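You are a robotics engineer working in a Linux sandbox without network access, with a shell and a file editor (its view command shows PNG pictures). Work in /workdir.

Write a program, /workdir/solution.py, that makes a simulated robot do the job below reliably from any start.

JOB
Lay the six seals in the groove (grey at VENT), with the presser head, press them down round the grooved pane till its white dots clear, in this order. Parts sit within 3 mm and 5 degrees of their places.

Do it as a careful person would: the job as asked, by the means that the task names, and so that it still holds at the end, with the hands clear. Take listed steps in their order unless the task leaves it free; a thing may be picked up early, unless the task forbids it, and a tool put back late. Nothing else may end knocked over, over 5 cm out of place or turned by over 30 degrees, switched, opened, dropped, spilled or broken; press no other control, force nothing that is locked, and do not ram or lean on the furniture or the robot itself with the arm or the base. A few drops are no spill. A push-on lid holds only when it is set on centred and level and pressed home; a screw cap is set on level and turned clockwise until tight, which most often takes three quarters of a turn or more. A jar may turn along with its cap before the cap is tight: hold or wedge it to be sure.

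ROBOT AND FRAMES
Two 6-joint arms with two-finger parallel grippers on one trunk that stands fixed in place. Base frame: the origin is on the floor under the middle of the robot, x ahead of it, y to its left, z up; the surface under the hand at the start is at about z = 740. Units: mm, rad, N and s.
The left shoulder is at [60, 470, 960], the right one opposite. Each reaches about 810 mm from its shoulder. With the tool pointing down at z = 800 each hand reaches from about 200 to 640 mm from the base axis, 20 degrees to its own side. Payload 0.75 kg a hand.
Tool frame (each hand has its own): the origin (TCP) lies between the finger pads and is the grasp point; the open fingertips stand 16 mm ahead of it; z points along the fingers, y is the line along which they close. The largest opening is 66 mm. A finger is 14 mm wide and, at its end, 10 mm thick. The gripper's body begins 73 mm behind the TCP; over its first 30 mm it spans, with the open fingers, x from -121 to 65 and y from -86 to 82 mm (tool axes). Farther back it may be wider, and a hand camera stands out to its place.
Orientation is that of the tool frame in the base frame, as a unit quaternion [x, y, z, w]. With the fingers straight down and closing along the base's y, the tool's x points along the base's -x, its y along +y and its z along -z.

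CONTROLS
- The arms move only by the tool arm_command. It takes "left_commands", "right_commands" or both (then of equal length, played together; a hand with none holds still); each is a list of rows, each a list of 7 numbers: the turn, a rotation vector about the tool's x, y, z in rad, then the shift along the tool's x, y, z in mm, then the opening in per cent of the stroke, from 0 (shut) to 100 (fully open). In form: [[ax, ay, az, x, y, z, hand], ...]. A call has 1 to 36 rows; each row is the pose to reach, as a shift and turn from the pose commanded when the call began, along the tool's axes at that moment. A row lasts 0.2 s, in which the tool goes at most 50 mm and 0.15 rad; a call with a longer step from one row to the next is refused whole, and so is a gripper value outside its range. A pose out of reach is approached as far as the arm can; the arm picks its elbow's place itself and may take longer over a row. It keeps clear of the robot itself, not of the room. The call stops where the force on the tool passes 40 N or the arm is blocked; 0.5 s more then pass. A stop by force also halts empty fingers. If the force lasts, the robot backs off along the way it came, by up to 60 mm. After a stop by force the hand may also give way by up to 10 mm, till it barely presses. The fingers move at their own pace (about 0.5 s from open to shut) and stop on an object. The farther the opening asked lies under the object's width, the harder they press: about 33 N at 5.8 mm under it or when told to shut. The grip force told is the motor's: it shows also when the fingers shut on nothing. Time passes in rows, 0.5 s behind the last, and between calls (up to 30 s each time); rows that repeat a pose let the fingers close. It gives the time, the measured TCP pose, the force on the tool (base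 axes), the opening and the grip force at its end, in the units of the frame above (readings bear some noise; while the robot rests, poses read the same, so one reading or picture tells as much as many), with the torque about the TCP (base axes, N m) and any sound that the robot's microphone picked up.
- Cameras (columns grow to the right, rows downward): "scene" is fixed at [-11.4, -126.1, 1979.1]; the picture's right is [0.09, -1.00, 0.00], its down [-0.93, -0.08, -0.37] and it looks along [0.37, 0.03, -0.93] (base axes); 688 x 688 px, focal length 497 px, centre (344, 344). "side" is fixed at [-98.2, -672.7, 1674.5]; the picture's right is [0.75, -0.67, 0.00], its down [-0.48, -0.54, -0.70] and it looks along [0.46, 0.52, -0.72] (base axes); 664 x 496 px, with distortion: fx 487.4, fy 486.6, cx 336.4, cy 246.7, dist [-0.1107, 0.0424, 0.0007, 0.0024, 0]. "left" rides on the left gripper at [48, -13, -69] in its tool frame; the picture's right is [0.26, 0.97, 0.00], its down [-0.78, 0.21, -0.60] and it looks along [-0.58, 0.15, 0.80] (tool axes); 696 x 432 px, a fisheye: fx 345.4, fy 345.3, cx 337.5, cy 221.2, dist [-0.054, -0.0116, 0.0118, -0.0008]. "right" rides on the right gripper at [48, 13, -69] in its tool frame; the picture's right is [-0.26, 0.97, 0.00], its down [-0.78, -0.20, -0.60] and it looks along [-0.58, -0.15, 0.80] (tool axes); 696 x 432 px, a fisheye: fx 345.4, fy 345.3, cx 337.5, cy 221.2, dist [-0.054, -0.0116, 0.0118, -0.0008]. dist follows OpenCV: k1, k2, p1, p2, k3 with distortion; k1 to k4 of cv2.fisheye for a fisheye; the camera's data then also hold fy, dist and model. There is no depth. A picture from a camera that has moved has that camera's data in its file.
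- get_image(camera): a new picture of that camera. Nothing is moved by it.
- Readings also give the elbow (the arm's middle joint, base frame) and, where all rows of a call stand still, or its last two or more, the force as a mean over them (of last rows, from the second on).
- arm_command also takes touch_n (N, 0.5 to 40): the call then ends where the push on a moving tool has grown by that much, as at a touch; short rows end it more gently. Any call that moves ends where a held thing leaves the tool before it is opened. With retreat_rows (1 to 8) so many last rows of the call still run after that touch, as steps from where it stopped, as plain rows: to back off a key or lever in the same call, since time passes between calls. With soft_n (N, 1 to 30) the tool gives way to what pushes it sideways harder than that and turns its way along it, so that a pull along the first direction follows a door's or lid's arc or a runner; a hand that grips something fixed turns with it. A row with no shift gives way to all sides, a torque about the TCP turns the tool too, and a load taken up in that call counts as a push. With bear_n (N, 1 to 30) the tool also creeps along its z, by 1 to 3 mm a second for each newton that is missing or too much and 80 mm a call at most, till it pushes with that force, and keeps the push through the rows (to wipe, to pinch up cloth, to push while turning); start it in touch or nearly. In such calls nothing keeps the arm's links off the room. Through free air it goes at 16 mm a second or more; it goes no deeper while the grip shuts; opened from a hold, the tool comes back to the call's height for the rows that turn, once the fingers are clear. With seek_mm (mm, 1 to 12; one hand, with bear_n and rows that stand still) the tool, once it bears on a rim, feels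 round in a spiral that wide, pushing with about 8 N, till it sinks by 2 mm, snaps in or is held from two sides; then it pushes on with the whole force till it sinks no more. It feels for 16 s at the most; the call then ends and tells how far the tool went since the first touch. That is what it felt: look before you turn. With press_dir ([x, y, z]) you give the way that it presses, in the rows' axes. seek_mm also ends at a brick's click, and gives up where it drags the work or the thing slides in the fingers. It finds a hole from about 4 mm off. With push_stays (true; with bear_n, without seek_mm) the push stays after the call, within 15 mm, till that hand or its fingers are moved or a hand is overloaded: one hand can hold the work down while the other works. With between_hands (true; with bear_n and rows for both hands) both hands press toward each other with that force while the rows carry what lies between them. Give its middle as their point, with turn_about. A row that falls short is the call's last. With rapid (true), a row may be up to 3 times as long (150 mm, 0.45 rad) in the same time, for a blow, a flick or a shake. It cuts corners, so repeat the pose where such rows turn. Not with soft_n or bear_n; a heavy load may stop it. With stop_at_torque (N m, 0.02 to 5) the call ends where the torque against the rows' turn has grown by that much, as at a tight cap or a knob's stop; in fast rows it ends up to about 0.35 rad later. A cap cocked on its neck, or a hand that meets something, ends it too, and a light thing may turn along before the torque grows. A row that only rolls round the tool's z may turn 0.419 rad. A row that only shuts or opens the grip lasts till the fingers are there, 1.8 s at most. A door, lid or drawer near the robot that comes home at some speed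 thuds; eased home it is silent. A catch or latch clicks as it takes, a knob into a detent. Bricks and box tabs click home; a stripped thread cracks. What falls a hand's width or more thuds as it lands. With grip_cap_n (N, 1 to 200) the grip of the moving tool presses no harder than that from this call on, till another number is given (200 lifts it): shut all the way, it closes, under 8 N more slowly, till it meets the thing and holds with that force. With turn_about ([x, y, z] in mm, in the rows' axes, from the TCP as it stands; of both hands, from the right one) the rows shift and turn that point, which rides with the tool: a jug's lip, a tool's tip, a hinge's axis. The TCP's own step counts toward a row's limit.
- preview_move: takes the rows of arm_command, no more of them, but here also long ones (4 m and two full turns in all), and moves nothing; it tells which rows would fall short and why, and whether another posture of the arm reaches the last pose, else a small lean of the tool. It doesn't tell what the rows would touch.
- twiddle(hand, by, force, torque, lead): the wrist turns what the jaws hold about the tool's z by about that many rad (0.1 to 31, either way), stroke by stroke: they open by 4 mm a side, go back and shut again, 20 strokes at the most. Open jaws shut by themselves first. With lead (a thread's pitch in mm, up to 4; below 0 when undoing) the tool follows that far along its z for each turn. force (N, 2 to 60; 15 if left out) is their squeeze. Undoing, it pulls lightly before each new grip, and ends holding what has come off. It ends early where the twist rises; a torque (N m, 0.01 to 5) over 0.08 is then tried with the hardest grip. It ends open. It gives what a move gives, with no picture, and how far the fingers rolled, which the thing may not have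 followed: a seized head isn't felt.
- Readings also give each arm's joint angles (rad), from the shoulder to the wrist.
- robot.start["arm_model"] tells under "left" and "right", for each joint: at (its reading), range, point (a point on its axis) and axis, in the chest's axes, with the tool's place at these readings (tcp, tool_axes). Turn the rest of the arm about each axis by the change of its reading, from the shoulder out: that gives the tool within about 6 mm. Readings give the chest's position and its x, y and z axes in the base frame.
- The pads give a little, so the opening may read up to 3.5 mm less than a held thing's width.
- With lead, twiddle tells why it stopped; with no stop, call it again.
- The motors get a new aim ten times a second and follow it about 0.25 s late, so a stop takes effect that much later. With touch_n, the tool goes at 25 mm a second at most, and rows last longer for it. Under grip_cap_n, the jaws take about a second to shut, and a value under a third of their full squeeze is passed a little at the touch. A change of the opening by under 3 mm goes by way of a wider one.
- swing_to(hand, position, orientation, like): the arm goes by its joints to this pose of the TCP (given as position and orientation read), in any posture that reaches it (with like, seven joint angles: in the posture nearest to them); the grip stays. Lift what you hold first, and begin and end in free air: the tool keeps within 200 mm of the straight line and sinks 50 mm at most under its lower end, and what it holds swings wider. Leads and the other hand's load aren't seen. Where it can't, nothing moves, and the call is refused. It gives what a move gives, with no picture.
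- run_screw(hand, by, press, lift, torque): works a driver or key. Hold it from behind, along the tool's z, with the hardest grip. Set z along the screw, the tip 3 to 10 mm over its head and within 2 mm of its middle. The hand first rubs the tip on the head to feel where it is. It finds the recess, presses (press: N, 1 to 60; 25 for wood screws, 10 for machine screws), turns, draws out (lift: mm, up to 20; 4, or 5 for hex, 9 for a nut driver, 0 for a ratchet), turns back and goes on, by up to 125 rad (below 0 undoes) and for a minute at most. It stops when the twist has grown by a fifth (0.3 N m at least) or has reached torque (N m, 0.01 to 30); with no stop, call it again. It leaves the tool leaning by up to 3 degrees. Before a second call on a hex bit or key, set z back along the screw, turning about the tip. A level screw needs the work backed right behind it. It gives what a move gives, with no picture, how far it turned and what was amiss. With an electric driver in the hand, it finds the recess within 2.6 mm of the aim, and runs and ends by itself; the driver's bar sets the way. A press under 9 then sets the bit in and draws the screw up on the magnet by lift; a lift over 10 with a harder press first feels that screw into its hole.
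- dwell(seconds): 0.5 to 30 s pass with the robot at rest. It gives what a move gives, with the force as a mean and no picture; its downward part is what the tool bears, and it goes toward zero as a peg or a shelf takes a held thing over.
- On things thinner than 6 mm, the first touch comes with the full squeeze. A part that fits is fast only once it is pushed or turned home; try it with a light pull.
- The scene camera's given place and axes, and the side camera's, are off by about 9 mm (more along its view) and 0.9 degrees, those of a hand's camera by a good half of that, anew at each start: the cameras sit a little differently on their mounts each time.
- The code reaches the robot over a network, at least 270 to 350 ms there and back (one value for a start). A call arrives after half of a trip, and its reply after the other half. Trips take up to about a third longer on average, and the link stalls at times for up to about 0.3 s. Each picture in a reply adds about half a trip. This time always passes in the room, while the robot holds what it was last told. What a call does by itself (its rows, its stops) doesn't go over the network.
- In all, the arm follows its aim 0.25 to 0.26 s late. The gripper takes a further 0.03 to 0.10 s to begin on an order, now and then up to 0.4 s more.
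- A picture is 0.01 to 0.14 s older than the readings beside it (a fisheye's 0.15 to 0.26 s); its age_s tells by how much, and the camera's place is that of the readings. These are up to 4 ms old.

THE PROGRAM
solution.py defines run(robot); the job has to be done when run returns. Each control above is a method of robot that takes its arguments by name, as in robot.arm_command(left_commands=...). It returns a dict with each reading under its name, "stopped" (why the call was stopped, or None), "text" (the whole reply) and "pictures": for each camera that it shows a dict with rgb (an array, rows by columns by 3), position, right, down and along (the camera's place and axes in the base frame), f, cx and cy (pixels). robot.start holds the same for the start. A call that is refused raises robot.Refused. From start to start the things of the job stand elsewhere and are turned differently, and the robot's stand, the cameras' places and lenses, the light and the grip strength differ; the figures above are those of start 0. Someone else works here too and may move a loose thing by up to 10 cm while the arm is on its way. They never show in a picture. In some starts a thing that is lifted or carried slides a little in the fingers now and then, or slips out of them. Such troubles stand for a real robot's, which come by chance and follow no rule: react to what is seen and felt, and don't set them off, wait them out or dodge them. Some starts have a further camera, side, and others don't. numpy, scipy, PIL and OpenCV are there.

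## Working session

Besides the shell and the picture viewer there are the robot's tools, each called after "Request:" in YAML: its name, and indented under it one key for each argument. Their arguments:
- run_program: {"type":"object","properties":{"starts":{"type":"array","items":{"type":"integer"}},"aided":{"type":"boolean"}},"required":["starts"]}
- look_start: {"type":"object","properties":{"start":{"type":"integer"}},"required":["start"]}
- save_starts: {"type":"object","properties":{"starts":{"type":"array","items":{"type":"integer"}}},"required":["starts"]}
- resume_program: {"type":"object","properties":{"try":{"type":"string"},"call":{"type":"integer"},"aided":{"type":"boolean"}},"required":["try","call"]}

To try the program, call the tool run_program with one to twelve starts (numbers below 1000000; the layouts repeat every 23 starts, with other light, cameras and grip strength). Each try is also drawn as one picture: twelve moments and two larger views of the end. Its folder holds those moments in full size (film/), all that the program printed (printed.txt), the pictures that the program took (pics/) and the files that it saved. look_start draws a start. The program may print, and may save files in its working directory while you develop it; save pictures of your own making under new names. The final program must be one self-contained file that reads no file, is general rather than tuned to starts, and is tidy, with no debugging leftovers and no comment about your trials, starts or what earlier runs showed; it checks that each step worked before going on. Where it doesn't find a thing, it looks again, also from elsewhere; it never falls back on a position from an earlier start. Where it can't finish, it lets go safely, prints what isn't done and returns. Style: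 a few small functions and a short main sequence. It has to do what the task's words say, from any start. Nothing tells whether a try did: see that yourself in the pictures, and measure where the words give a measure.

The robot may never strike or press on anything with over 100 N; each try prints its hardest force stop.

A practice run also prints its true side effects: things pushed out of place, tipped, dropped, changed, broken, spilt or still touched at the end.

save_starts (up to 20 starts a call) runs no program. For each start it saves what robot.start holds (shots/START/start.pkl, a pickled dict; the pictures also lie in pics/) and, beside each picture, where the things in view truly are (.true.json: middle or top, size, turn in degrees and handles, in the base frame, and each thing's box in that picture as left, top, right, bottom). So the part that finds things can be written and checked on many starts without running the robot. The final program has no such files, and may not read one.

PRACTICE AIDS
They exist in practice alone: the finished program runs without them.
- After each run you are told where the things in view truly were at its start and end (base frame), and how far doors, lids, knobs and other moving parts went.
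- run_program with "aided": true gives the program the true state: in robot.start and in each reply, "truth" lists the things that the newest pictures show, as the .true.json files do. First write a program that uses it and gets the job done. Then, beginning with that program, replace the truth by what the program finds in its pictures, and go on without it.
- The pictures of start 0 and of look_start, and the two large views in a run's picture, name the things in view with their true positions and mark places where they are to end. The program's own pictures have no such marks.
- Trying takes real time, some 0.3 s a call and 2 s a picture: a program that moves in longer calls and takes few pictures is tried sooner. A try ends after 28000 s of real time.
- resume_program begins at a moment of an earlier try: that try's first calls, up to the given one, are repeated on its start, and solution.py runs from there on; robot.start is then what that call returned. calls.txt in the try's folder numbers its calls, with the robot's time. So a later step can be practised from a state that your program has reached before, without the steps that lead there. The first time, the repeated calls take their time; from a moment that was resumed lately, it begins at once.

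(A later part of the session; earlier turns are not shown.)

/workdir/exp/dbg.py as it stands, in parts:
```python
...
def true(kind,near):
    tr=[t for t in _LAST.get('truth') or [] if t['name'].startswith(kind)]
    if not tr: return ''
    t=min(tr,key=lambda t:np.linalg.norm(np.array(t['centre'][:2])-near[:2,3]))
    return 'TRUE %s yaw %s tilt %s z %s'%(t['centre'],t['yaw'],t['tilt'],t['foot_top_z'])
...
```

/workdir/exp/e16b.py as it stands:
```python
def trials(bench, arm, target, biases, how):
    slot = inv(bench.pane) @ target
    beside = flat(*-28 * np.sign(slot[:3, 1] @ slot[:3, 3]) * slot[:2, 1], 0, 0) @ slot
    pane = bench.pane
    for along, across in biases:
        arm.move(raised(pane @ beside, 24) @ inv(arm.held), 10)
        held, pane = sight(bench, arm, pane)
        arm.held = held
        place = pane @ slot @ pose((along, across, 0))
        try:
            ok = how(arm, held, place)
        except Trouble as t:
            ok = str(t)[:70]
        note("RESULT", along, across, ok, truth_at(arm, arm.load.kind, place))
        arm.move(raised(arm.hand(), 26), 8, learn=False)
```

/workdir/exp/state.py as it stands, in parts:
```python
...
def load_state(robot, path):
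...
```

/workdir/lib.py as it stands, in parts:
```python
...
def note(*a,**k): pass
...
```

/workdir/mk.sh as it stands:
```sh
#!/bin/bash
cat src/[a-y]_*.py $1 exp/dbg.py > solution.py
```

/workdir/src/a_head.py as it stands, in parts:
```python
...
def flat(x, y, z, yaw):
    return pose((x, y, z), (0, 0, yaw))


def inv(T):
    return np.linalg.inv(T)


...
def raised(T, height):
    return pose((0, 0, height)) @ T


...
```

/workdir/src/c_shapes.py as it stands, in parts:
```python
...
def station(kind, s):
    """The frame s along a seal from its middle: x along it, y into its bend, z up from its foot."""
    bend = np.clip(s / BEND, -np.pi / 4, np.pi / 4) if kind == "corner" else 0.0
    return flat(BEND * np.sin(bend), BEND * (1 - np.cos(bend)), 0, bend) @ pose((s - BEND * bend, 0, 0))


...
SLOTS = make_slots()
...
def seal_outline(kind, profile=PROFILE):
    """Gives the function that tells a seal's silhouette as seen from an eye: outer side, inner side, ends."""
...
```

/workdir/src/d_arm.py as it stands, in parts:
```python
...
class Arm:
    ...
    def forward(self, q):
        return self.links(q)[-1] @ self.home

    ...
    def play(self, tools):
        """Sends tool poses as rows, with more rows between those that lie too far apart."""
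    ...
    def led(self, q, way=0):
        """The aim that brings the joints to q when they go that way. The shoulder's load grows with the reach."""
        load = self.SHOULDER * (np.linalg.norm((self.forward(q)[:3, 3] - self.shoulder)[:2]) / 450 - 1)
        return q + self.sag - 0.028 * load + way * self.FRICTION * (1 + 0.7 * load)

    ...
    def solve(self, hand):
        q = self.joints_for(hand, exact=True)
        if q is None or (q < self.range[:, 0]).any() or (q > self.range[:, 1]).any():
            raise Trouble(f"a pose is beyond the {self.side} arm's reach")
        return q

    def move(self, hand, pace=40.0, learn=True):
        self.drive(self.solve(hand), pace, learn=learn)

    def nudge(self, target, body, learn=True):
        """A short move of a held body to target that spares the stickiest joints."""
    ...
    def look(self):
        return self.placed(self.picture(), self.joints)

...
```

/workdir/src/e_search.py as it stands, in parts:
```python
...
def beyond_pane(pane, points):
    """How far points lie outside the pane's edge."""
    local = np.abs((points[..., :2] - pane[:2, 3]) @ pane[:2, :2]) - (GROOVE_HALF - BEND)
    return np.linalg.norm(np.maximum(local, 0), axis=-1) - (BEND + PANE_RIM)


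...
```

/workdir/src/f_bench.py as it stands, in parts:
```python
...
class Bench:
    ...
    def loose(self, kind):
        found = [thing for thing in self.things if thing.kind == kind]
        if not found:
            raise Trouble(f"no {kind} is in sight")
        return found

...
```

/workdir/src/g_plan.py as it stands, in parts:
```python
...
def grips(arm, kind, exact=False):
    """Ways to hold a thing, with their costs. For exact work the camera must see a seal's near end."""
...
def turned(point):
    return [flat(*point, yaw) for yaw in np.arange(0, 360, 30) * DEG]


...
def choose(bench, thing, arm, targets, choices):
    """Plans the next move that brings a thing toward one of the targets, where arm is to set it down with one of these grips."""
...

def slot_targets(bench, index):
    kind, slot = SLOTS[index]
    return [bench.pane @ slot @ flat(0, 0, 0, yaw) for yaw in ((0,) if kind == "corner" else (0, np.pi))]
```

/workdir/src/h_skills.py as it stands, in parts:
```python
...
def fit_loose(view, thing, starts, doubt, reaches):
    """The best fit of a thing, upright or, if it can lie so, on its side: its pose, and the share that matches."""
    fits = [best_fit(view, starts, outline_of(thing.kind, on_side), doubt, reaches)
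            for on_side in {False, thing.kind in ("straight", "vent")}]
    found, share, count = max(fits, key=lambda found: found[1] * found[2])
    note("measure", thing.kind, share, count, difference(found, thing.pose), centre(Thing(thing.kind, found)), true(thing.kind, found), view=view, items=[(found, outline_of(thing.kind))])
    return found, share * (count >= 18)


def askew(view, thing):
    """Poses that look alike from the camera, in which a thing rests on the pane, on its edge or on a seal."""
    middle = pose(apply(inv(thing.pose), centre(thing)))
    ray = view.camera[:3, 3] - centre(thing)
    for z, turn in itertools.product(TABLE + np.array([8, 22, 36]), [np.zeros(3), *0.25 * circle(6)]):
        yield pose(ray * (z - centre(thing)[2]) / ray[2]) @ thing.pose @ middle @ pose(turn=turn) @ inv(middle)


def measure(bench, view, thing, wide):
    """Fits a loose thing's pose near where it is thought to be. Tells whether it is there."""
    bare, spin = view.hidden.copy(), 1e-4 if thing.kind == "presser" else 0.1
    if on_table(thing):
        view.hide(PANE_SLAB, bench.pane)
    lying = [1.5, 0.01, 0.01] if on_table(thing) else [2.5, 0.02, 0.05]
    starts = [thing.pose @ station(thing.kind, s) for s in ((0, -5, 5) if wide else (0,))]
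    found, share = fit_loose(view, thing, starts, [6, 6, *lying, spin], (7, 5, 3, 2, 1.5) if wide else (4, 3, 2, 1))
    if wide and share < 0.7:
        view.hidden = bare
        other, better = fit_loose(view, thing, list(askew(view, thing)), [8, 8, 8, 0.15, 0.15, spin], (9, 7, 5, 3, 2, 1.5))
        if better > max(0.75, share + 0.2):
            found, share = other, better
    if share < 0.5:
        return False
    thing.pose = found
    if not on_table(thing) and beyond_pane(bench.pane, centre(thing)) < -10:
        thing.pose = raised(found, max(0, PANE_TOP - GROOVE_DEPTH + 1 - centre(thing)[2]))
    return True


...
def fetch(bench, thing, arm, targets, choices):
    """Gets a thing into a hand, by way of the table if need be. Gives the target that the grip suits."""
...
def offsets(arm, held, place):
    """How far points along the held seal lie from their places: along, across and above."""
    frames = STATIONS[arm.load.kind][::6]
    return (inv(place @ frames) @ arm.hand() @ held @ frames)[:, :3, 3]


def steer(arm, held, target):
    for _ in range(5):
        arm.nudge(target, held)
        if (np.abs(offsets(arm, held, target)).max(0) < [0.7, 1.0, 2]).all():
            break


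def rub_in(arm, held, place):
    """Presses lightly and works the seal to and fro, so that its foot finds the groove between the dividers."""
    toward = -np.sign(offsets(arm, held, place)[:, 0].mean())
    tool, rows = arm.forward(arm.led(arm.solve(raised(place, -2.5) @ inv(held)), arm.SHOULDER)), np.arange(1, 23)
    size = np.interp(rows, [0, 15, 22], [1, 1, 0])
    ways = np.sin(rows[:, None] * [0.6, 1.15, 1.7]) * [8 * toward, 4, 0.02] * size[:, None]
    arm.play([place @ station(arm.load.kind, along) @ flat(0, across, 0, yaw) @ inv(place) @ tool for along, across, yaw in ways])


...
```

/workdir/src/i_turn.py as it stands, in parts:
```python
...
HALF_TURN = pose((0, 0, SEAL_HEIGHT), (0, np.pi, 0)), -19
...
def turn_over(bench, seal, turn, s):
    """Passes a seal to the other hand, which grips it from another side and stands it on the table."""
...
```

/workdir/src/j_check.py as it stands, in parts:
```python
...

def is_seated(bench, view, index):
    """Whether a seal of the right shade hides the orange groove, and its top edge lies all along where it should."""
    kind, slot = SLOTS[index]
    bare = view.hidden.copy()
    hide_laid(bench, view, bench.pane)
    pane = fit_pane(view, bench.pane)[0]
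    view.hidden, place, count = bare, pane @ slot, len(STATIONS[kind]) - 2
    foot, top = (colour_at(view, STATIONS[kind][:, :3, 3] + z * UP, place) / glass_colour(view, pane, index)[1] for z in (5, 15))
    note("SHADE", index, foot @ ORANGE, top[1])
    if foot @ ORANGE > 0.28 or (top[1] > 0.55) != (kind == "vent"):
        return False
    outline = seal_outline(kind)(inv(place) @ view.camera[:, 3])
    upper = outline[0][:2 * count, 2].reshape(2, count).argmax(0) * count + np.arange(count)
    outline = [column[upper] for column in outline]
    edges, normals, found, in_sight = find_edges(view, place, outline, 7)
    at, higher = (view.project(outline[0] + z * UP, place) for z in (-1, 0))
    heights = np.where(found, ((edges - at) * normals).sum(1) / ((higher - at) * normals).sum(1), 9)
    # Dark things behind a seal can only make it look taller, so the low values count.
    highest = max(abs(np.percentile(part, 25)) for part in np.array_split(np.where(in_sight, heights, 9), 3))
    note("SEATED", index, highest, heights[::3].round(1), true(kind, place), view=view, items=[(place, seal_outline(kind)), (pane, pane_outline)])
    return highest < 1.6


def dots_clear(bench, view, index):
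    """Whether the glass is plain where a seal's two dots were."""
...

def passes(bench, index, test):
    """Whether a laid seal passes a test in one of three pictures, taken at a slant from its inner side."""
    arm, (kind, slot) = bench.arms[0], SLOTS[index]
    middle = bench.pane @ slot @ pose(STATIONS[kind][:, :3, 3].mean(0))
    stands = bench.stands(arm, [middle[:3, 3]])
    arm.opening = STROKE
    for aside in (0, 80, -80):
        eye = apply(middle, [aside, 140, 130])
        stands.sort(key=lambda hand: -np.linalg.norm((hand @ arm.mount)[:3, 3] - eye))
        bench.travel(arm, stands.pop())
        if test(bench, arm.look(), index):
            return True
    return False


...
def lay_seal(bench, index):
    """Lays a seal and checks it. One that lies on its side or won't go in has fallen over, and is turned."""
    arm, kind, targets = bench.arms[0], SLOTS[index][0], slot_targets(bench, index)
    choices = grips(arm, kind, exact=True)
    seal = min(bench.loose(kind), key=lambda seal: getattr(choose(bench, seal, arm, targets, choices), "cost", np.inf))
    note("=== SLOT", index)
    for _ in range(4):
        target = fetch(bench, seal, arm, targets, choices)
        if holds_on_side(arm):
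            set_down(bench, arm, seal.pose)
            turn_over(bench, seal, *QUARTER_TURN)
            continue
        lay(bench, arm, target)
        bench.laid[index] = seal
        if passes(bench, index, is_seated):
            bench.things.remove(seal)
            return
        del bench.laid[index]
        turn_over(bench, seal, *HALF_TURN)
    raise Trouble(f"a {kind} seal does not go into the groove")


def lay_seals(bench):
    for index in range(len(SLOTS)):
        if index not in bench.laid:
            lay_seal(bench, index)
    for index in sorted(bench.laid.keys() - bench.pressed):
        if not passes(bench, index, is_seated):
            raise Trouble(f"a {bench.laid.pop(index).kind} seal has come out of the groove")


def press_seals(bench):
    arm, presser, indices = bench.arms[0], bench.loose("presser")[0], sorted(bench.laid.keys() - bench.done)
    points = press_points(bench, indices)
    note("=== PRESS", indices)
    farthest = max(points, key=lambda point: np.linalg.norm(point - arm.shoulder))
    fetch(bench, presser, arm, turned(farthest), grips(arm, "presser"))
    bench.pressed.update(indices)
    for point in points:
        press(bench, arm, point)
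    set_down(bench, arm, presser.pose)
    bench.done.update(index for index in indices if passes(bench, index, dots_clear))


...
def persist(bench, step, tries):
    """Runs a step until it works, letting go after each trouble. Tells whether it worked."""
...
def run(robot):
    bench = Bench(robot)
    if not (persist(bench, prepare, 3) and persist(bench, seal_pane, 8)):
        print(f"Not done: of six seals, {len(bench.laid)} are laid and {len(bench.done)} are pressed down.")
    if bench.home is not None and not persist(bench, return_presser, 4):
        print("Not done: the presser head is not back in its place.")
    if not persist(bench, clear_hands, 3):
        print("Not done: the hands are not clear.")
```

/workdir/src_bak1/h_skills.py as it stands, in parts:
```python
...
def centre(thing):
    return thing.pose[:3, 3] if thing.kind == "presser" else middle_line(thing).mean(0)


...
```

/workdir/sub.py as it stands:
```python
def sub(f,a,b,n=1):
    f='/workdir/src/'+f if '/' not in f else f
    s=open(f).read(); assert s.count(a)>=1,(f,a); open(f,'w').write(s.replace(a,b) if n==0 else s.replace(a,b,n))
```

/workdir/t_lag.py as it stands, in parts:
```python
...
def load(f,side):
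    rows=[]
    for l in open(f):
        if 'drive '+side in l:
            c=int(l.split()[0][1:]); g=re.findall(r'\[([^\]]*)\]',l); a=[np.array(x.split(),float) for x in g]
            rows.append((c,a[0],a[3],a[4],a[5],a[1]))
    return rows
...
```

Request:
run_program:
  starts: [36]
  aided: true

```text
start 36: the program ran to its end; ended at 634 s after 349 calls; force stops 0; side effects: seal side is still touched; picture: runs/027_start36/film.png
truly, at the start (base frame, mm): corner seal middle [418.0, 16.0, 748.0], turned 129.0 degrees; corner seal middle [452.0, 600.0, 748.0], turned 143.0 degrees; corner seal middle [395.0, 515.0, 748.0], turned -14.0 degrees; corner seal middle [252.0, 106.0, 748.0], turned -76.0 degrees; straight seal middle [309.0, -144.0, 748.0], turned -160.0 degrees; vent seal middle [265.0, 660.0, 748.0], turned -63.0 degrees; presser head middle [584.0, -47.0, 769.0], turned -169.0 degrees; grooved pane middle [378.0, 260.0, 766.0], turned -90.0 degrees; seal leaflet middle [727.0, 260.0, 873.0], turned -90.0 degrees
truly, at the end (base frame, mm): corner seal middle [320.0, 373.0, 774.0], turned 45.0 degrees; corner seal middle [435.0, 146.0, 775.0], turned -136.0 degrees; corner seal middle [436.0, 374.0, 774.0], turned -45.0 degrees; corner seal middle [320.0, 147.0, 774.0], turned 134.0 degrees; straight seal middle [467.0, 259.0, 801.0], turned -90.0 degrees; vent seal middle [265.0, 660.0, 748.0], turned -63.0 degrees; presser head middle [584.0, -47.0, 769.0], turned -169.0 degrees; grooved pane middle [378.0, 260.0, 766.0], turned -90.0 degrees; seal leaflet middle [727.0, 260.0, 873.0], turned -90.0 degrees
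```

```bash
cd /workdir; grep -E "RESULT|OFF|SAVED|PLAN|TROUBLE|held" runs/027_start36/out.txt | sed -n '/SAVED/,$p' | cut -c1-170; grep -E "PLAN|SEATED" runs/027_start36/out.txt | cut -c1-220
```

```text
#170 t341  === SAVED state.pkl
#172 t343 [v58] held 0.91 49 [-0.56 -0.15 -0.    0.03  0.62 -0.16]
#181 t354  OFF 1.10 [[-0.5, -0.2, 1.5], [-0.5, -0.2, 1.3], [-0.5, -0.1, 1.1]] [-5.  2.  4.]
#182 t360  OFF 2.20 [[0.2, 0.1, -0.5], [0.2, 0.0, -0.4], [0.2, -0.0, -0.3]] [-4.  2.  8.]
#183 t360  RESULT 0 0 True TRUE [468.0, 260.0, 774.0] yaw -90.0 tilt 0 z [766.0, 781.0]
#186 t364 [v60] held 0.89 48 [ 0.05  0.05 -0.17  0.02  0.37  0.29]
#195 t376  OFF 1.10 [[-0.9, -1.3, 6.8], [-0.9, -1.1, 6.6], [-0.9, -0.9, 6.4]] [-7.  3. 17.]
#196 t381  OFF 2.20 [[-1.3, -1.3, 5.3], [-1.3, -0.9, 5.0], [-1.3, -0.5, 4.7]] [-9.  4. 17.]
#197 t381  RESULT -1 0 False TRUE [469.0, 257.0, 779.0] yaw -89.0 tilt 6 z [766.0, 793.0]
#200 t386 [v62] held 0.85 45 [ 0.23  0.43  2.27  0.04 -1.18 -1.2 ]
#207 t396  OFF 1.10 [[0.1, -0.3, 1.5], [0.1, 0.0, 1.6], [0.1, 0.3, 1.8]] [-0.  1.  8.]
#208 t402  OFF 2.20 [[-0.0, -0.5, -1.8], [-0.0, -0.2, -1.9], [-0.1, 0.1, -2.0]] [-6.  3.  4.]
#209 t402  RESULT 1 0 True TRUE [468.0, 260.0, 774.0] yaw -91.0 tilt 0 z [766.0, 782.0]
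#212 t406 [v64] held 0.91 49 [-0.31 -0.25 -1.06  0.14 -0.49  1.05]
#217 t414  OFF 1.10 [[-0.7, -1.9, 6.5], [-0.7, -1.8, 6.3], [-0.7, -1.7, 6.0]] [-3.  1. 16.]
#218 t419  OFF 2.20 [[-2.1, -3.1, 5.2], [-2.1, -2.0, 4.9], [-2.1, -0.8, 4.5]] [-3.  1. 21.]
#219 t419  RESULT -2 0 False TRUE [470.0, 256.0, 780.0] yaw -89.0 tilt 5 z [767.0, 793.0]
#222 t424 [v66] held 0.81 44 [ 0.45 -0.16 -0.72  0.05 -4.52 -0.18]
#231 t435  OFF 1.10 [[-0.5, -0.7, 6.9], [-0.5, -0.9, 6.7], [-0.5, -1.0, 6.6]] [-4.  1. 19.]
#232 t441  OFF 2.20 [[-0.5, -0.7, 1.0], [-0.5, -0.3, 1.0], [-0.5, 0.1, 1.0]] [-2.  1. 17.]
#233 t441  RESULT 2 0 True TRUE [468.0, 261.0, 774.0] yaw -90.0 tilt 1 z [766.0, 783.0]
#236 t445 [v68] held 1.00 54 [ 0.09  0.02 -0.28  0.05  1.05  0.32]
#243 t455  OFF 1.10 [[1.7, -0.0, 3.7], [1.7, -0.1, 3.4], [1.7, -0.1, 3.2]] [-5.  2. 12.]
#244 t460  OFF 2.20 [[-0.8, 0.5, 1.4], [-0.9, 0.7, 1.2], [-0.9, 1.0, 1.0]] [-13.   6.  10.]
#245 t460  RESULT 0 -1 True TRUE [468.0, 259.0, 774.0] yaw -90.0 tilt 0 z [766.0, 782.0]
#248 t465 [v70] held 0.98 53 [ 0.05 -0.02 -0.12  0.04  0.88  0.06]
#253 t472  OFF 1.10 [[-0.9, -1.6, 5.2], [-0.9, -1.9, 4.8], [-0.9, -2.1, 4.5]] [-1. -1. 14.]
#254 t478  OFF 2.20 [[-1.0, -2.7, 4.7], [-1.0, -3.0, 4.7], [-1.0, -3.2, 4.6]] [-8.  5. 12.]
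#255 t478  RESULT -1 -1 False TRUE [472.0, 257.0, 778.0] yaw -91.0 tilt 0 z [770.0, 786.0]
#258 t482 [v72] held 0.93 50 [ 0.08  0.02 -0.18  0.03  0.7   0.1 ]
#266 t493  OFF 1.10 [[0.5, 1.4, 0.9], [0.5, 1.4, 1.1], [0.5, 1.4, 1.2]] [-12.   6.  12.]
#267 t498  OFF 2.20 [[-0.3, 0.7, 1.2], [-0.3, 0.7, 1.1], [-0.3, 0.8, 1.0]] [-9.  4. 10.]
#268 t498  RESULT 1 -1 True TRUE [469.0, 260.0, 774.0] yaw -90.0 tilt 0 z [766.0, 782.0]
#271 t503 [v74] held 0.96 52 [ 0.01 -0.03 -0.05  0.03  0.73 -0.08]
#279 t514  OFF 1.10 [[-0.4, -1.2, 7.9], [-0.4, -1.2, 7.7], [-0.4, -1.1, 7.6]] [-7.  4. 20.]
#280 t519  OFF 2.20 [[-1.6, -1.8, 6.9], [-1.6, -1.0, 6.7], [-1.6, -0.1, 6.5]] [-6.  1. 22.]
#281 t519  RESULT -2 -1 False TRUE [470.0, 256.0, 780.0] yaw -88.0 tilt 5 z [767.0, 793.0]
#284 t524 [v76] held 0.79 46 [ 0.77  0.27  0.88 -0.2   3.   -2.7 ]
#292 t534  OFF 1.10 [[-1.8, -0.1, 3.1], [-1.8, 0.0, 2.6], [-1.8, 0.2, 2.2]] [-5. -3. 10.]
#293 t540  OFF 2.20 [[-1.0, -0.1, -0.0], [-1.0, 0.5, -0.1], [-1.0, 1.1, -0.1]] [-6. -2. 13.]
#294 t540  RESULT 2 -1 True TRUE [468.0, 260.0, 774.0] yaw -91.0 tilt 1 z [766.0, 782.0]
#297 t544 [v78] held 0.98 53 [-0.8  -0.29 -0.81  0.07  0.42  2.05]
#302 t552  OFF 1.10 [[0.4, 0.1, 0.2], [0.4, 0.2, 0.7], [0.4, 0.4, 1.1]] [-10.   6.   5.]
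#303 t557  OFF 2.20 [[-0.3, -0.7, 0.9], [-0.3, -0.5, 0.7], [-0.3, -0.3, 0.4]] [-11.   5.   9.]
#304 t557  RESULT 0 1 True TRUE [468.0, 259.0, 774.0] yaw -90.0 tilt 0 z [766.0, 782.0]
#307 t562 [v80] held 0.85 46 [-0.09  0.25  1.48  0.13  1.08  0.19]
#313 t570  OFF 1.10 [[0.3, 0.6, 1.0], [0.3, 0.4, 1.2], [0.3, 0.3, 1.4]] [-2.  2.  5.]
#314 t575  OFF 2.20 [[0.4, -1.2, -0.3], [0.4, -1.0, -0.3], [0.4, -0.9, -0.3]] [-3.  2. 10.]
#315 t575  RESULT -1 1 True TRUE [468.0, 259.0, 774.0] yaw -90.0 tilt 0 z [766.0, 782.0]
#318 t580 [v82] held 0.85 46 [ 0.09  0.08 -0.28 -0.    2.89 -0.41]
#323 t588  OFF 1.10 [[0.1, -0.1, 1.8], [0.1, -0.0, 2.0], [0.1, 0.1, 2.1]] [ 3. -0.  8.]
#324 t594  OFF 2.20 [[-1.1, -1.7, 0.4], [-1.1, -1.3, 0.1], [-1.1, -0.9, -0.2]] [-8.  2.  7.]
#325 t594  RESULT 1 1 True TRUE [468.0, 260.0, 774.0] yaw -90.0 tilt 1 z [766.0, 783.0]
#328 t598 [v84] held 0.84 46 [-0.17  0.08  1.11  0.16  1.47  0.3 ]
#336 t609  OFF 1.10 [[-0.1, 0.2, 0.7], [-0.1, 0.1, 0.9], [-0.1, 0.1, 1.2]] [-12.   7.   7.]
#337 t614  OFF 2.20 [[-1.1, -0.4, 0.4], [-1.1, -0.6, 0.4], [-1.1, -0.7, 0.3]] [-6.  2. 10.]
#338 t614  RESULT -2 1 True TRUE [468.0, 257.0, 776.0] yaw -91.0 tilt 2 z [766.0, 786.0]
#341 t619 [v86] held 0.80 44 [ 0.22  0.07 -0.36 -0.    2.43 -0.31]
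#346 t626  OFF 1.10 [[-0.5, -0.8, 2.1], [-0.5, -0.7, 2.2], [-0.5, -0.6, 2.2]] [-0. -0.  8.]
#347 t631  OFF 2.20 [[-2.5, -0.9, -0.3], [-2.5, -0.7, -0.6], [-2.5, -0.4, -0.8]] [-5. -0.  6.]
#348 t631  RESULT 2 1 False TRUE [468.0, 259.0, 774.0] yaw -90.0 tilt 1 z [766.0, 783.0]
#36 t96  PLAN corner left 0.00 [-0.  0. 22.] lean 0.00 36.00 [453. 386. 766.]
#60 t133 [v23] SEATED 0 0.51 [0.6 0.7 0.6 0.5 0.5 0.5 0.4 0.5 0.3 0.5 0.4 0.3 0.2 0.3 0.3 0.3] TRUE [436.0, 373.0, 774.0] yaw -45.0 tilt 0 z [766.0, 781.0]
#62 t139  PLAN corner left 0.00 [-0.  0. 22.] lean 0.00 36.00 [454. 137. 766.]
#88 t179 [v32] SEATED 1 0.08 [-7.2  0.3  0.2  0.2  0.3  0.  -0.  -0.1 -0.2  0.1 -0.  -0.3 -0.2 -0.1  0.2  0.3] TRUE [435.0, 147.0, 774.0] yaw -136.0 tilt 0 z [766.0, 781.0]
#90 t184  PLAN corner left 0.28 [-8.  0. 22.] lean 0.00 36.00 [314. 385. 766.]
#113 t228 [v41] SEATED 2 0.34 [ 0.5  0.6  0.4  0.5  0.3  0.3  0.2  0.1  0.3  0.1  0.2 -0.1  0.1 -0.   0.1  0.1] TRUE [320.0, 373.0, 774.0] yaw 45.0 tilt 0 z [766.0, 781.0]
#115 t233  PLAN corner left 0.53 [-16.   2.  22.] lean 0.00 36.00 [315. 136. 766.]
#137 t269 [v50] SEATED 3 0.27 [0.3 0.3 0.4 0.4 0.5 0.4 0.1 0.2 0.3 0.3 0.4 0.2 0.1 0.2 0.6 0.6] TRUE [320.0, 147.0, 774.0] yaw 134.0 tilt 0 z [766.0, 781.0]
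#141 t284  PLAN straight right 3.13 [-0.  0. 22.] lean 0.00 36.00 [270.   3. 740.]
#160 t324  PLAN straight left 0.13 [ 8. -0. 22.] lean 0.00 36.00 [474. 262. 766.]
```

```bash
cd /workdir && cat > exp/e17a.py <<'EOF'
def rub2(arm, held, place, lead, rel, A, B, C=0.02, w=(0.6, 1.15, 1.7), end=None):
    off = offsets(arm, held, place)
    toward = -np.sign(off[:, 0].mean())
    z = -2.5 + rel * max(0, off[:, 2].mean())
    rows = np.arange(1, 23)
    tools = [arm.forward(arm.led(arm.solve(raised(place, zz) @ inv(held)), ld * arm.SHOULDER)) for zz, ld in
             zip(np.interp(rows, [0, 14, 20], [z, z, -2.5]), np.interp(rows, [0, 14, 20], [lead, lead, 1]))]
    size = np.interp(rows, [0, 15, 22], [1, 1, 0])
    ways = np.sin(rows[:, None] * w) * [A * toward, B, C] * size[:, None]
    arm.play([place @ station(arm.load.kind, along) @ flat(0, across, 0, yaw) @ inv(place) @ tool for (along, across, yaw), tool in zip(ways, tools)])
def variant(*p, **k):
    def how(arm, held, place):
        arm.move(raised(place, 24) @ inv(held), 10)
        for height in (19, 8):
            steer(arm, held, raised(place, height))
        arm.nudge(raised(place, -1), held, learn=False)
        a = offsets(arm, held, place).mean(0).round(1)
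        rub2(arm, held, place, *p, **k)
        return (p, a, offsets(arm, held, place).mean(0).round(1), arm.force.round())
    return how
def run(robot):
    bench, more = load_state(robot, '/workdir/runs/027_start36/state.pkl')
    arm = bench.arms[0]
    V = [variant(1, 0, 18, 7), variant(0.2, 1, 10, 5), variant(0.4, 0.5, 15, 6)]
    for b in [(-1.5, 0), (2.5, 0), (-1, -1), (-2, 1), (2.5, -1), (-2, -1)]:
        for v in V:
            trials(bench, arm, more['target'], [b], v)
EOF
cat exp/state.py exp/e16b.py exp/e17a.py > exp/e17.py; ./mk.sh exp/e17.py
```

```text
(no output)
```

Request:
resume_program:
  try: "027_start36"
  call: 170
  aided: true

```text
start 36: the program ran to its end; ended at 666 s after 197 calls; force stops 1, the hardest at 40 N; side effects: seal side is still touched; picture: runs/028_start36/film.png
truly, at the start (base frame, mm): corner seal middle [418.0, 16.0, 748.0], turned 129.0 degrees; corner seal middle [452.0, 600.0, 748.0], turned 143.0 degrees; corner seal middle [395.0, 515.0, 748.0], turned -14.0 degrees; corner seal middle [252.0, 106.0, 748.0], turned -76.0 degrees; straight seal middle [309.0, -144.0, 748.0], turned -160.0 degrees; vent seal middle [265.0, 660.0, 748.0], turned -63.0 degrees; presser head middle [584.0, -47.0, 769.0], turned -169.0 degrees; grooved pane middle [378.0, 260.0, 766.0], turned -90.0 degrees; seal leaflet middle [727.0, 260.0, 873.0], turned -90.0 degrees
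truly, at the end (base frame, mm): corner seal middle [319.0, 373.0, 774.0], turned 46.0 degrees; corner seal middle [436.0, 146.0, 774.0], turned -136.0 degrees; corner seal middle [435.0, 375.0, 776.0], turned -43.0 degrees; corner seal middle [318.0, 148.0, 775.0], turned 133.0 degrees; straight seal middle [468.0, 257.0, 806.0], turned -90.0 degrees; vent seal middle [265.0, 660.0, 748.0], turned -63.0 degrees; presser head middle [584.0, -47.0, 769.0], turned -169.0 degrees; grooved pane middle [378.0, 260.0, 766.0], turned -90.0 degrees; seal leaflet middle [727.0, 260.0, 873.0], turned -90.0 degrees
```

```bash
cd /workdir; grep -E "RESULT|TROUBLE|Error" runs/028*/out.txt | cut -c1-220
```

```text
#11 t353  RESULT -1.50 0 ((1, 0, 18, 7), array([-0.8, -1.5,  3.6]), array([ 1.7, -0.4, -0.9]), array([ 6., -1., 14.])) TRUE [468.0, 260.0, 774.0] yaw -90.0 tilt 0 z [766.0, 781.0]
#23 t372  RESULT -1.50 0 ((0.2, 1, 10, 5), array([-0.5, -0.3,  3.1]), array([ 1.1, -0.3,  1. ]), array([-6.,  4., 12.])) TRUE [468.0, 259.0, 775.0] yaw -90.0 tilt 1 z [766.0, 784.0]
#32 t389  RESULT -1.50 0 ((0.4, 0.5, 15, 6), array([0.3, 0.4, 2.2]), array([ 0.7, -0.8, -0. ]), array([-11.,   6.,  12.])) TRUE [468.0, 259.0, 774.0] yaw -90.0 tilt 1 z [766.0, 783.0]
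#42 t406  RESULT 2.50 0 ((1, 0, 18, 7), array([-0.5, -1.3,  3.8]), array([-2.7, -0.1, -0.7]), array([ 0., -0.,  9.])) TRUE [468.0, 259.0, 774.0] yaw -90.0 tilt 0 z [766.0, 782.0]
#52 t424  RESULT 2.50 0 ((0.2, 1, 10, 5), array([-0.2, -0. ,  3. ]), array([-5.3, -0.5,  1.1]), array([-7., -1.,  7.])) TRUE [468.0, 258.0, 776.0] yaw -90.0 tilt 2 z [767.0, 786.0]
#65 t444  RESULT 2.50 0 ((0.4, 0.5, 15, 6), array([0.2, 0.3, 2.7]), array([-3.2, -0.5,  0. ]), array([-8.,  1.,  7.])) TRUE [468.0, 259.0, 774.0] yaw -90.0 tilt 0 z [766.0, 782.0]
#78 t465  RESULT -1 -1 ((1, 0, 18, 7), array([ 0.8,  1.3, -1.1]), array([ 0.3,  0.9, -1.3]), array([-9.,  4.,  7.])) TRUE [468.0, 259.0, 774.0] yaw -90.0 tilt 0 z [766.0, 782.0]
#87 t482  RESULT -1 -1 ((0.2, 1, 10, 5), array([-0.8, -0.6,  1.5]), array([-1.5,  0.5, -0.9]), array([-8.,  2.,  7.])) TRUE [468.0, 257.0, 776.0] yaw -90.0 tilt 2 z [766.0, 786.0]
#96 t498  RESULT -1 -1 ((0.4, 0.5, 15, 6), array([-0.5, -1.1,  1.8]), array([-2. ,  0.5, -0.9]), array([-3.,  0.,  5.])) TRUE [468.0, 257.0, 777.0] yaw -90.0 tilt 3 z [766.0, 787.0]
#106 t516  RESULT -2 1 ((1, 0, 18, 7), array([-0.4, -0.5, -0.7]), array([-1.6, -1.4, -2.1]), array([ 1., -1.,  5.])) TRUE [468.0, 257.0, 776.0] yaw -91.0 tilt 3 z [766.0, 787.0]
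#118 t536  RESULT -2 1 ((0.2, 1, 10, 5), array([-1.1,  0.2, -0.1]), array([-1. , -0.7, -1.6]), array([2., 0., 7.])) TRUE [467.0, 257.0, 778.0] yaw -91.0 tilt 5 z [766.0, 790.0]
#128 t553  RESULT -2 1 ((0.4, 0.5, 15, 6), array([-0.1, -0.1,  1.1]), array([-1. , -0.8,  0.5]), array([-1., -1.,  7.])) TRUE [467.0, 257.0, 778.0] yaw -91.0 tilt 5 z [766.0, 791.0]
#138 t571  RESULT 2.50 -1 ((1, 0, 18, 7), array([-0.7, -1. ,  2.3]), array([-2. ,  0.6, -2.3]), array([ 1., -2.,  8.])) TRUE [468.0, 260.0, 774.0] yaw -90.0 tilt 1 z [766.0, 782.0]
#149 t589  RESULT 2.50 -1 ((0.2, 1, 10, 5), array([-0.1, -1.1,  1.8]), array([-2.8,  0.5, -2.4]), array([-6.,  2.,  2.])) TRUE [468.0, 260.0, 775.0] yaw -91.0 tilt 1 z [766.0, 784.0]
#159 t606  RESULT 2.50 -1 ((0.4, 0.5, 15, 6), array([-0.1, -1.1,  1.5]), array([-3.6,  1.1, -2.2]), array([-5., -2.,  4.])) TRUE [468.0, 259.0, 776.0] yaw -90.0 tilt 3 z [766.0, 786.0]
#171 t623  RESULT -2 -1 stopped in row 5 (left hand): the force on the tool passed its limit a TRUE [468.0, 259.0, 775.0] yaw -90.0 tilt 1 z [766.0, 784.0]
#185 t644  RESULT -2 -1 ((0.2, 1, 10, 5), array([-0.3, -0.7,  2.5]), array([ 1. ,  0.9, -0.3]), array([-11.,   6.,  10.])) TRUE [468.0, 259.0, 775.0] yaw -90.0 tilt 2 z [766.0, 784.0]
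#196 t663  RESULT -2 -1 ((0.4, 0.5, 15, 6), array([-0.3, -0.7,  1.8]), array([-0.4,  0.6, -0.4]), array([-3.,  1.,  5.])) TRUE [468.0, 257.0, 776.0] yaw -90.0 tilt 2 z [766.0, 786.0]
```

```bash
cd /workdir && cp -r src src_bak4 && python - <<'EOF'
from sub import sub
sub('j_check.py','''def is_seated(bench, view, index):
    """Whether a seal of the right shade hides the orange groove, and its top edge lies all along where it should."""
''','''def seat_heights(bench, view, index):
    """How far a seal's top lies off its level, for each third of it. A bare groove or a wrong shade counts as far off."""
''')
sub('j_check.py','''        return False
    outline = seal_outline(kind)''','''        return np.full(3, 9.0)
    outline = seal_outline(kind)''')
sub('j_check.py','''    highest = max(abs(np.percentile(part, 25)) for part in np.array_split(np.where(in_sight, heights, 9), 3))
    note("SEATED", index, highest, heights[::3].round(1), true(kind, place), view=view, items=[(place, seal_outline(kind)), (pane, pane_outline)])
    return highest < 1.6
''','''    thirds = np.abs([np.percentile(part, 25) for part in np.array_split(np.where(in_sight, heights, 9), 3)])
    note("SEATED", index, thirds.max(), thirds, true(kind, place), view=view, items=[(place, seal_outline(kind)), (pane, pane_outline)])
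    return thirds
''')
sub('j_check.py','''def passes(bench, index, test):
    """Whether a laid seal passes a test in one of three pictures, taken at a slant from its inner side."""
''','''def looks(bench, index):
    """Up to three pictures of a laid seal, taken at a slant from its inner side."""
''')
sub('j_check.py','''        if test(bench, arm.look(), index):
            return True
    return False
''','''        yield arm.look()


def high_end(bench, index):
    """0 for a seal that sits in the groove, else -1 or 1 for the end that stands higher."""
    slopes = []
    for view in looks(bench, index):
        heights = seat_heights(bench, view, index)
        if heights.max() < 1.6:
            return 0
        slopes.append(heights[-1] - heights[0])
    return 1 if np.median(slopes) > 0 else -1
''')
sub('j_check.py','''    """Lays a seal and checks it. One that lies on its side or won't go in has fallen over, and is turned."""
    arm, kind, targets = bench.arms[0], SLOTS[index][0], slot_targets(bench, index)
    choices = grips(arm, kind, exact=True)
    seal = min(bench.loose(kind), key=lambda seal: getattr(choose(bench, seal, arm, targets, choices), "cost", np.inf))
    note("=== SLOT", index)
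    for _ in range(4):
        target = fetch(bench, seal, arm, targets, choices)
''','''    """Lays a seal and checks it.

    A seal that rests on a divider is laid again a little farther from it. If it still won't go in,
    it is upside down from a fall and is turned over, as is one that lies on its side.
    """
    arm, kind, shift = bench.arms[0], SLOTS[index][0], 0
    choices, targets = grips(arm, kind, exact=True), slot_targets(bench, index)
    seal = min(bench.loose(kind), key=lambda seal: getattr(choose(bench, seal, arm, targets, choices), "cost", np.inf))
    note("=== SLOT", index)
    for _ in range(6):
        target = fetch(bench, seal, arm, slot_targets(bench, index, shift), choices)
''')
sub('j_check.py','''        if passes(bench, index, is_seated):
            bench.things.remove(seal)
            return
        del bench.laid[index]
        turn_over(bench, seal, *HALF_TURN)
''','''        end = high_end(bench, index)
        if not end:
            bench.things.remove(seal)
            return
        del bench.laid[index]
        shift = 0 if shift else -1.3 * end
        if not shift:
            turn_over(bench, seal, *HALF_TURN)
''')
sub('j_check.py','''        if not passes(bench, index, is_seated):''','''        if high_end(bench, index):''')
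sub('j_check.py','''    bench.done.update(index for index in indices if passes(bench, index, dots_clear))''','''    bench.done.update(index for index in indices if any(dots_clear(bench, view, index) for view in looks(bench, index)))''')
sub('g_plan.py','''def slot_targets(bench, index):
    kind, slot = SLOTS[index]
    return [bench.pane @ slot @ flat(0, 0, 0, yaw) for yaw in ((0,) if kind == "corner" else (0, np.pi))]''','''def slot_targets(bench, index, shift=0):
    kind, slot = SLOTS[index]
    place = bench.pane @ slot @ station(kind, shift)
    return [place] if kind == "corner" else [place, place @ flat(0, 0, 0, np.pi)]''')
sub('h_skills.py','[8 * toward, 4, 0.02]','[12 * toward, 4.5, 0.02]')
EOF
grep -n "passes\|is_seated" src/*.py
```

```text
(no output)
```

```bash
cd /workdir && python - <<'EOF'
from sub import sub
sub('h_skills.py','''    """The best fit of a thing, upright or, if it can lie so, on its side: its pose, and the share that matches."""''','''    """The best fit of a thing, upright or, if it can lie so, on its side."""''')
sub('h_skills.py','''    return found, share * (count >= 18)
''','''    return found, share, count
''')
sub('h_skills.py','''    found, share = fit_loose(view, thing, starts, [6, 6, *lying, spin], (7, 5, 3, 2, 1.5) if wide else (4, 3, 2, 1))
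    if wide and share < 0.7:
        view.hidden = bare
        other, better = fit_loose(view, thing, list(askew(view, thing)), [8, 8, 8, 0.15, 0.15, spin], (9, 7, 5, 3, 2, 1.5))
        if better > max(0.75, share + 0.2):
            found, share = other, better
    if share < 0.5:
        return False
''','''    found, share, count = fit_loose(view, thing, starts, [6, 6, *lying, spin], (7, 5, 3, 2, 1.5) if wide else (4, 3, 2, 1))
    if wide and (share < 0.7 or count < 60):
        view.hidden = bare
        other = fit_loose(view, thing, list(askew(view, thing)), [8, 8, 8, 0.15, 0.15, spin], (9, 7, 5, 3, 2, 1.5))
        if other[1] > 0.75 and other[2] > 1.25 * count:
            found, share, count = other
    if share < 0.5 or count < 18:
        return False
''')
sub('j_check.py','persist(bench, seal_pane, 8)','persist(bench, seal_pane, 12)')
EOF
grep -h " measure " runs/02[3-7]*/out.txt | awk '{print $5, $7}' | sort | awk '{k=$1; a[k]=a[k]" "$2} END{for(k in a) print k, a[k]}' | cut -c1-900
```

```text
corner  0 0 0 0 100 100 100 101 101 102 103 103 103 103 103 103 104 104 104 105 106 106 106 106 107 107 107 108 108 108 108 108 109 109 109 109 109 109 109 110 110 110 110 110 110 110 110 110 110 110 110 110 110 110 110 110 110 110 110 110 110 110 110 110 110 110 110 110 110 110 110 110 110 110 110 110 110 110 110 110 110 110 110 110 110 110 110 110 110 110 110 110 110 110 2 23 54 68 69 75 76 77 80 80 82 82 82 82 84 84 85 85 85 86 86 87 87 87 87 87 89 89 90 90 90 90 91 91 91 92 93 94 94 94 97 97 98 99 99 99 99
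presser  22 29 4 50 57 59 59 59 59 60 62 62 62 62 64 65 66 67 70 71 72 72 73 73 73 73 75 75 75 76 76 77 77 77 77 77 78 78 78 79 79 80 81 81 81 82 82 82 82 82 82 83 83 83 84 84 84 84 85 85 85 85 85 86 88
vent  0 3 33 43 49 54 74 76 77 80 80 81 82 84 84 84 84 84 84 84 84 84 84 84 84 84 84 84 84 84 84 84
straight  69 71 72 72 73 74 74 74 75 75 75 75 76 76 76 76 76 76 76 77 77 77 77 77 79 80 80 81 82 82 82 82 82 83 83 83 83 83 83 83 83 83 83 84 84 84 84 84 84 84 84 84 84 84 84 84 84 84 84 84 84 84 84 84 84 84 84 84 84 84 84 84 84 84 84 84 84 84 84 84 84 84 84 84 84 84 84 84 84 84 84 84 84 84 84 84 84 84 84 84 84 84
```

```bash
cd /workdir && python - <<'EOF'
from sub import sub
sub('h_skills.py','(share < 0.7 or count < 60)','(share < 0.7 or beyond_pane(bench.pane, centre(thing)) < 50)')
EOF
cat > exp/e18.py <<'EOF'
_lay = lay
_BIAS = {}
def lay(bench, arm, target):
    index = min(range(6), key=lambda i: np.linalg.norm((bench.pane @ SLOTS[i][1])[:3, 3] - target[:3, 3]))
    kind, slot = SLOTS[index]
    bias = [0, 2.2, -2.2, 2.2, -2.0, 2.2][index]
    place = bench.pane @ slot
    _lay(bench, arm, place @ station(kind, bias) @ inv(place) @ target)
EOF
./mk.sh exp/e18.py
```

```text
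(no output)
```

Request:
run_program:
  starts: [36]
  aided: true

```text
start 36: the program ran to its end; ended at 1081 s after 539 calls; force stops 1, the hardest at 40 N; side effects: none; picture: runs/029_start36/film.png
truly, at the start (base frame, mm): corner seal middle [418.0, 16.0, 748.0], turned 129.0 degrees; corner seal middle [452.0, 600.0, 748.0], turned 143.0 degrees; corner seal middle [395.0, 515.0, 748.0], turned -14.0 degrees; corner seal middle [252.0, 106.0, 748.0], turned -76.0 degrees; straight seal middle [309.0, -144.0, 748.0], turned -160.0 degrees; vent seal middle [265.0, 660.0, 748.0], turned -63.0 degrees; presser head middle [584.0, -47.0, 769.0], turned -169.0 degrees; grooved pane middle [378.0, 260.0, 766.0], turned -90.0 degrees; seal leaflet middle [727.0, 260.0, 873.0], turned -90.0 degrees
truly, at the end (base frame, mm): corner seal middle [320.0, 373.0, 774.0], turned 45.0 degrees; corner seal middle [436.0, 146.0, 774.0], turned -136.0 degrees; corner seal middle [436.0, 373.0, 774.0], turned -45.0 degrees; corner seal middle [320.0, 146.0, 774.0], turned 136.0 degrees; straight seal middle [468.0, 259.0, 774.0], turned -90.0 degrees; vent seal middle [288.0, 259.0, 774.0], turned 90.0 degrees; presser head middle [583.0, -46.0, 769.0], turned -169.0 degrees; grooved pane middle [378.0, 260.0, 766.0], turned -90.0 degrees
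Trouble in seal_pane: stopped in row 1 (left hand): the force on the tool passed its limit at 40 N (the readings are from after the stop); the commanded pose is now the measured one
```

```bash
cd /workdir; grep -E "===|TROUBLE|PLAN|STOP|SEATED|OFF" runs/029*/out.txt | cut -c1-170
```

```text
#34 t83  === SLOT 0
#36 t95  PLAN corner left 0.00 [-0.  0. 22.] lean 0.00 36.00 [454. 386. 766.]
#59 t126  OFF 1.10 [[-0.3, -0.6, -0.2], [-0.8, -0.5, -0.2], [-1.0, -0.0, -0.5]] [-1.  0.  6.]
#63 t135 [v21] SEATED 0 0.54 [0.54 0.44 0.37] TRUE [437.0, 373.0, 774.0] yaw -46.0 tilt 0 z [766.0, 781.0]
#63 t135  === SLOT 1
#65 t140  PLAN corner left 0.00 [-0.  0. 22.] lean 0.00 36.00 [455. 137. 766.]
#83 t167  OFF 1.10 [[0.0, -0.1, 1.3], [-0.0, -0.1, 1.2], [-0.0, 0.1, 1.1]] [ 3. -3.  5.]
#84 t172  OFF 2.20 [[1.3, 0.8, -1.4], [1.4, -0.4, -0.9], [0.7, -1.4, -0.6]] [-6.  6.  7.]
#88 t181 [v30] SEATED 1 2.62 [0.69 0.89 2.62] TRUE [438.0, 148.0, 775.0] yaw -133.0 tilt 3 z [765.0, 786.0]
#90 t184 [v32] SEATED 1 2.46 [0.48 0.72 2.46] TRUE [438.0, 148.0, 775.0] yaw -133.0 tilt 3 z [765.0, 786.0]
#92 t189 [v34] SEATED 1 2.70 [0.76 0.96 2.7 ] TRUE [438.0, 148.0, 775.0] yaw -133.0 tilt 3 z [765.0, 786.0]
#94 t193  PLAN corner left 0.00 [-0.  0. 22.] lean 0.00 36.00 [454. 136. 766.]
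#110 t215  OFF 1.10 [[-0.7, 0.3, -0.6], [-0.3, 0.7, -0.6], [0.3, 0.7, -0.7]] [1. 0. 7.]
#114 t224 [v44] SEATED 1 0.17 [0.08 0.17 0.12] TRUE [436.0, 147.0, 774.0] yaw -135.0 tilt 0 z [766.0, 781.0]
#114 t224  === SLOT 2
#116 t228  PLAN corner left 0.28 [-8.  0. 22.] lean 0.00 36.00 [315. 386. 766.]
#133 t254  OFF 1.10 [[-0.7, 0.2, 1.4], [-0.5, 0.3, 1.8], [-0.2, 0.2, 2.1]] [-4.  3. 23.]
#134 t259  OFF 2.20 [[-1.7, 1.2, -1.2], [-0.9, 1.1, -1.4], [-0.2, 0.4, -1.5]] [ 6. -0. 16.]
#135 t260  STOP stopped in row 1 (left hand): the force on the tool passed its limit at 40 N (the readings are from after the stop); the commanded pose is now the measure
#135 t260  TROUBLE stopped in row 1 (left hand): the force on the tool passed its limit at 40 N (the readings are from after the stop); the commanded pose is now the meas
#143 t285  PLAN corner left 0.00 [-0.  0. 22.] lean 0.00 36.00 [291. 444. 740.]
#156 t313  === SLOT 2
#158 t316  PLAN corner left 0.00 [-0.  0. 22.] lean 0.00 36.00 [315. 386. 766.]
#181 t350  OFF 1.10 [[0.7, -0.2, -0.0], [0.6, -0.2, 0.4], [0.5, -0.1, 0.4]] [1. 2. 9.]
#186 t364 [v65] SEATED 2 2.41 [2.41 0.83 0.81] TRUE [321.0, 375.0, 775.0] yaw 43.0 tilt 4 z [765.0, 786.0]
#188 t367 [v67] SEATED 2 2.51 [2.51 0.86 0.85] TRUE [321.0, 375.0, 775.0] yaw 43.0 tilt 4 z [765.0, 786.0]
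#191 t377 [v69] SEATED 2 3.44 [3.44 1.04 0.9 ] TRUE [321.0, 375.0, 775.0] yaw 43.0 tilt 4 z [765.0, 786.0]
#193 t381  PLAN corner left 0.00 [-0.  0. 22.] lean 0.00 36.00 [314. 385. 766.]
#208 t401  OFF 1.10 [[0.1, -0.6, -1.1], [-0.3, -0.4, -1.1], [-0.4, 0.1, -1.2]] [ 4. -1.  9.]
#213 t415 [v79] SEATED 2 0.41 [0.35 0.36 0.41] TRUE [320.0, 374.0, 774.0] yaw 44.0 tilt 0 z [766.0, 781.0]
#213 t415  === SLOT 3
#215 t419  PLAN corner left 0.53 [-16.   2.  22.] lean 0.00 36.00 [316. 137. 766.]
#232 t448  OFF 1.10 [[0.8, 0.2, 1.7], [0.6, -0.5, 1.9], [0.1, -0.9, 2.0]] [ 0. -1. 11.]
#233 t453  OFF 2.20 [[0.6, -0.7, -1.9], [0.3, -0.3, -2.4], [0.2, 0.3, -2.8]] [ 1. -4. 15.]
#237 t462 [v89] SEATED 3 0.54 [0.54 0.36 0.2 ] TRUE [320.0, 146.0, 774.0] yaw 136.0 tilt 0 z [766.0, 781.0]
#237 t462  === SLOT 4
#241 t477  PLAN straight right 3.13 [-0.  0. 22.] lean 0.00 36.00 [270.   3. 740.]
#260 t518  PLAN straight left 0.13 [-8.  0. 22.] lean 0.00 36.00 [475. 262. 766.]
#285 t557  OFF 1.10 [[-0.8, -2.2, 6.9], [-0.8, -2.0, 6.4], [-0.8, -1.8, 5.9]] [-2.  1. 18.]
#286 t562  OFF 2.20 [[0.4, -2.2, 4.2], [0.4, -1.6, 4.2], [0.4, -1.0, 4.1]] [-10.   4.  16.]
#293 t573  OFF 1.10 [[0.2, -0.4, 5.2], [0.2, -0.1, 5.1], [0.2, 0.2, 4.9]] [-12.   8.  14.]
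#294 t578  OFF 2.20 [[-1.2, -1.8, 5.4], [-1.2, -1.5, 5.1], [-1.2, -1.2, 4.8]] [-13.   7.  15.]
#301 t589  OFF 1.10 [[0.5, -1.2, 6.0], [0.5, -1.3, 6.1], [0.5, -1.4, 6.1]] [-3.  3. 11.]
#302 t594  OFF 2.20 [[-1.6, -2.4, 5.9], [-1.6, -2.6, 5.5], [-1.6, -2.8, 5.1]] [-12.   7.  12.]
#306 t602 [v106] SEATED 4 5.77 [3.19 5.77 0.84] TRUE [469.0, 256.0, 779.0] yaw -89.0 tilt 6 z [766.0, 793.0]
#308 t605 [v108] SEATED 4 2.91 [2.75 2.91 1.96] TRUE [469.0, 256.0, 779.0] yaw -89.0 tilt 6 z [766.0, 793.0]
#310 t609 [v110] SEATED 4 3.88 [3.88 3.67 0.87] TRUE [469.0, 256.0, 779.0] yaw -89.0 tilt 6 z [766.0, 793.0]
#312 t614  PLAN straight left 0.13 [-8.  0. 22.] lean 0.00 36.00 [475. 263. 766.]
#335 t646  OFF 1.10 [[-0.8, -2.7, 10.4], [-0.8, -2.8, 10.4], [-0.8, -2.9, 10.3]] [-7.  3. 28.]
#336 t651  OFF 2.20 [[-2.3, -4.6, 7.4], [-2.3, -4.4, 7.1], [-2.3, -4.3, 6.9]] [ 0. -1. 25.]
#343 t662  OFF 1.10 [[0.5, -0.4, 1.3], [0.5, -0.7, 1.4], [0.5, -1.0, 1.4]] [-10.   5.   8.]
#344 t667  OFF 2.20 [[-0.4, 0.2, -0.4], [-0.4, 0.2, -0.6], [-0.4, 0.2, -0.8]] [-10.   4.   6.]
#348 t675 [v122] SEATED 4 0.59 [0.41 0.48 0.59] TRUE [468.0, 259.0, 774.0] yaw -90.0 tilt 0 z [766.0, 781.0]
#348 t675  === SLOT 5
#350 t681  PLAN vent left 0.13 [-8.  0. 22.] lean 0.00 36.00 [295. 261. 766.]
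#367 t710  OFF 1.10 [[0.0, 1.4, 3.2], [0.0, 1.3, 3.0], [0.0, 1.2, 2.8]] [ 0.  1. 19.]
#368 t715  OFF 2.20 [[-0.9, 0.1, -1.0], [-0.9, 0.5, -1.4], [-0.9, 0.8, -1.8]] [ 2.  0. 18.]
#372 t724 [v131] SEATED 5 0.17 [0.12 0.17 0.14] TRUE [288.0, 259.0, 774.0] yaw 90.0 tilt 0 z [766.0, 781.0]
#375 t734 [v133] SEATED 0 0.51 [0.51 0.39 0.36] TRUE [436.0, 373.0, 774.0] yaw -45.0 tilt 0 z [766.0, 781.0]
#377 t739 [v135] SEATED 1 0.47 [0.41 0.47 0.42] TRUE [436.0, 146.0, 774.0] yaw -136.0 tilt 0 z [766.0, 781.0]
#380 t748 [v137] SEATED 2 0.61 [0.61 0.45 0.34] TRUE [320.0, 373.0, 774.0] yaw 45.0 tilt 0 z [766.0, 781.0]
#383 t758 [v139] SEATED 3 0.63 [0.63 0.44 0.34] TRUE [320.0, 146.0, 774.0] yaw 136.0 tilt 0 z [766.0, 781.0]
#386 t766 [v141] SEATED 4 0.61 [0.39 0.46 0.61] TRUE [468.0, 259.0, 774.0] yaw -90.0 tilt 0 z [766.0, 781.0]
#389 t776 [v143] SEATED 5 0.25 [0.25 0.23 0.17] TRUE [288.0, 259.0, 774.0] yaw 90.0 tilt 0 z [766.0, 781.0]
#389 t776  === PRESS [0, 1, 2, 3, 4, 5]
#394 t794  PLAN presser right 3.47 [-8. -5. 34.] lean 36.00 55.40 [312.   3. 740.]
#414 t839  PLAN presser left 0.00 [-0.  0. 30.] lean 0.00 55.40 [471. 161. 782.]
#516 t1029  === RETURN
#522 t1048  PLAN presser right 0.94 [-8. -5. 34.] lean 36.00 55.40 [593. -48. 740.]
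```

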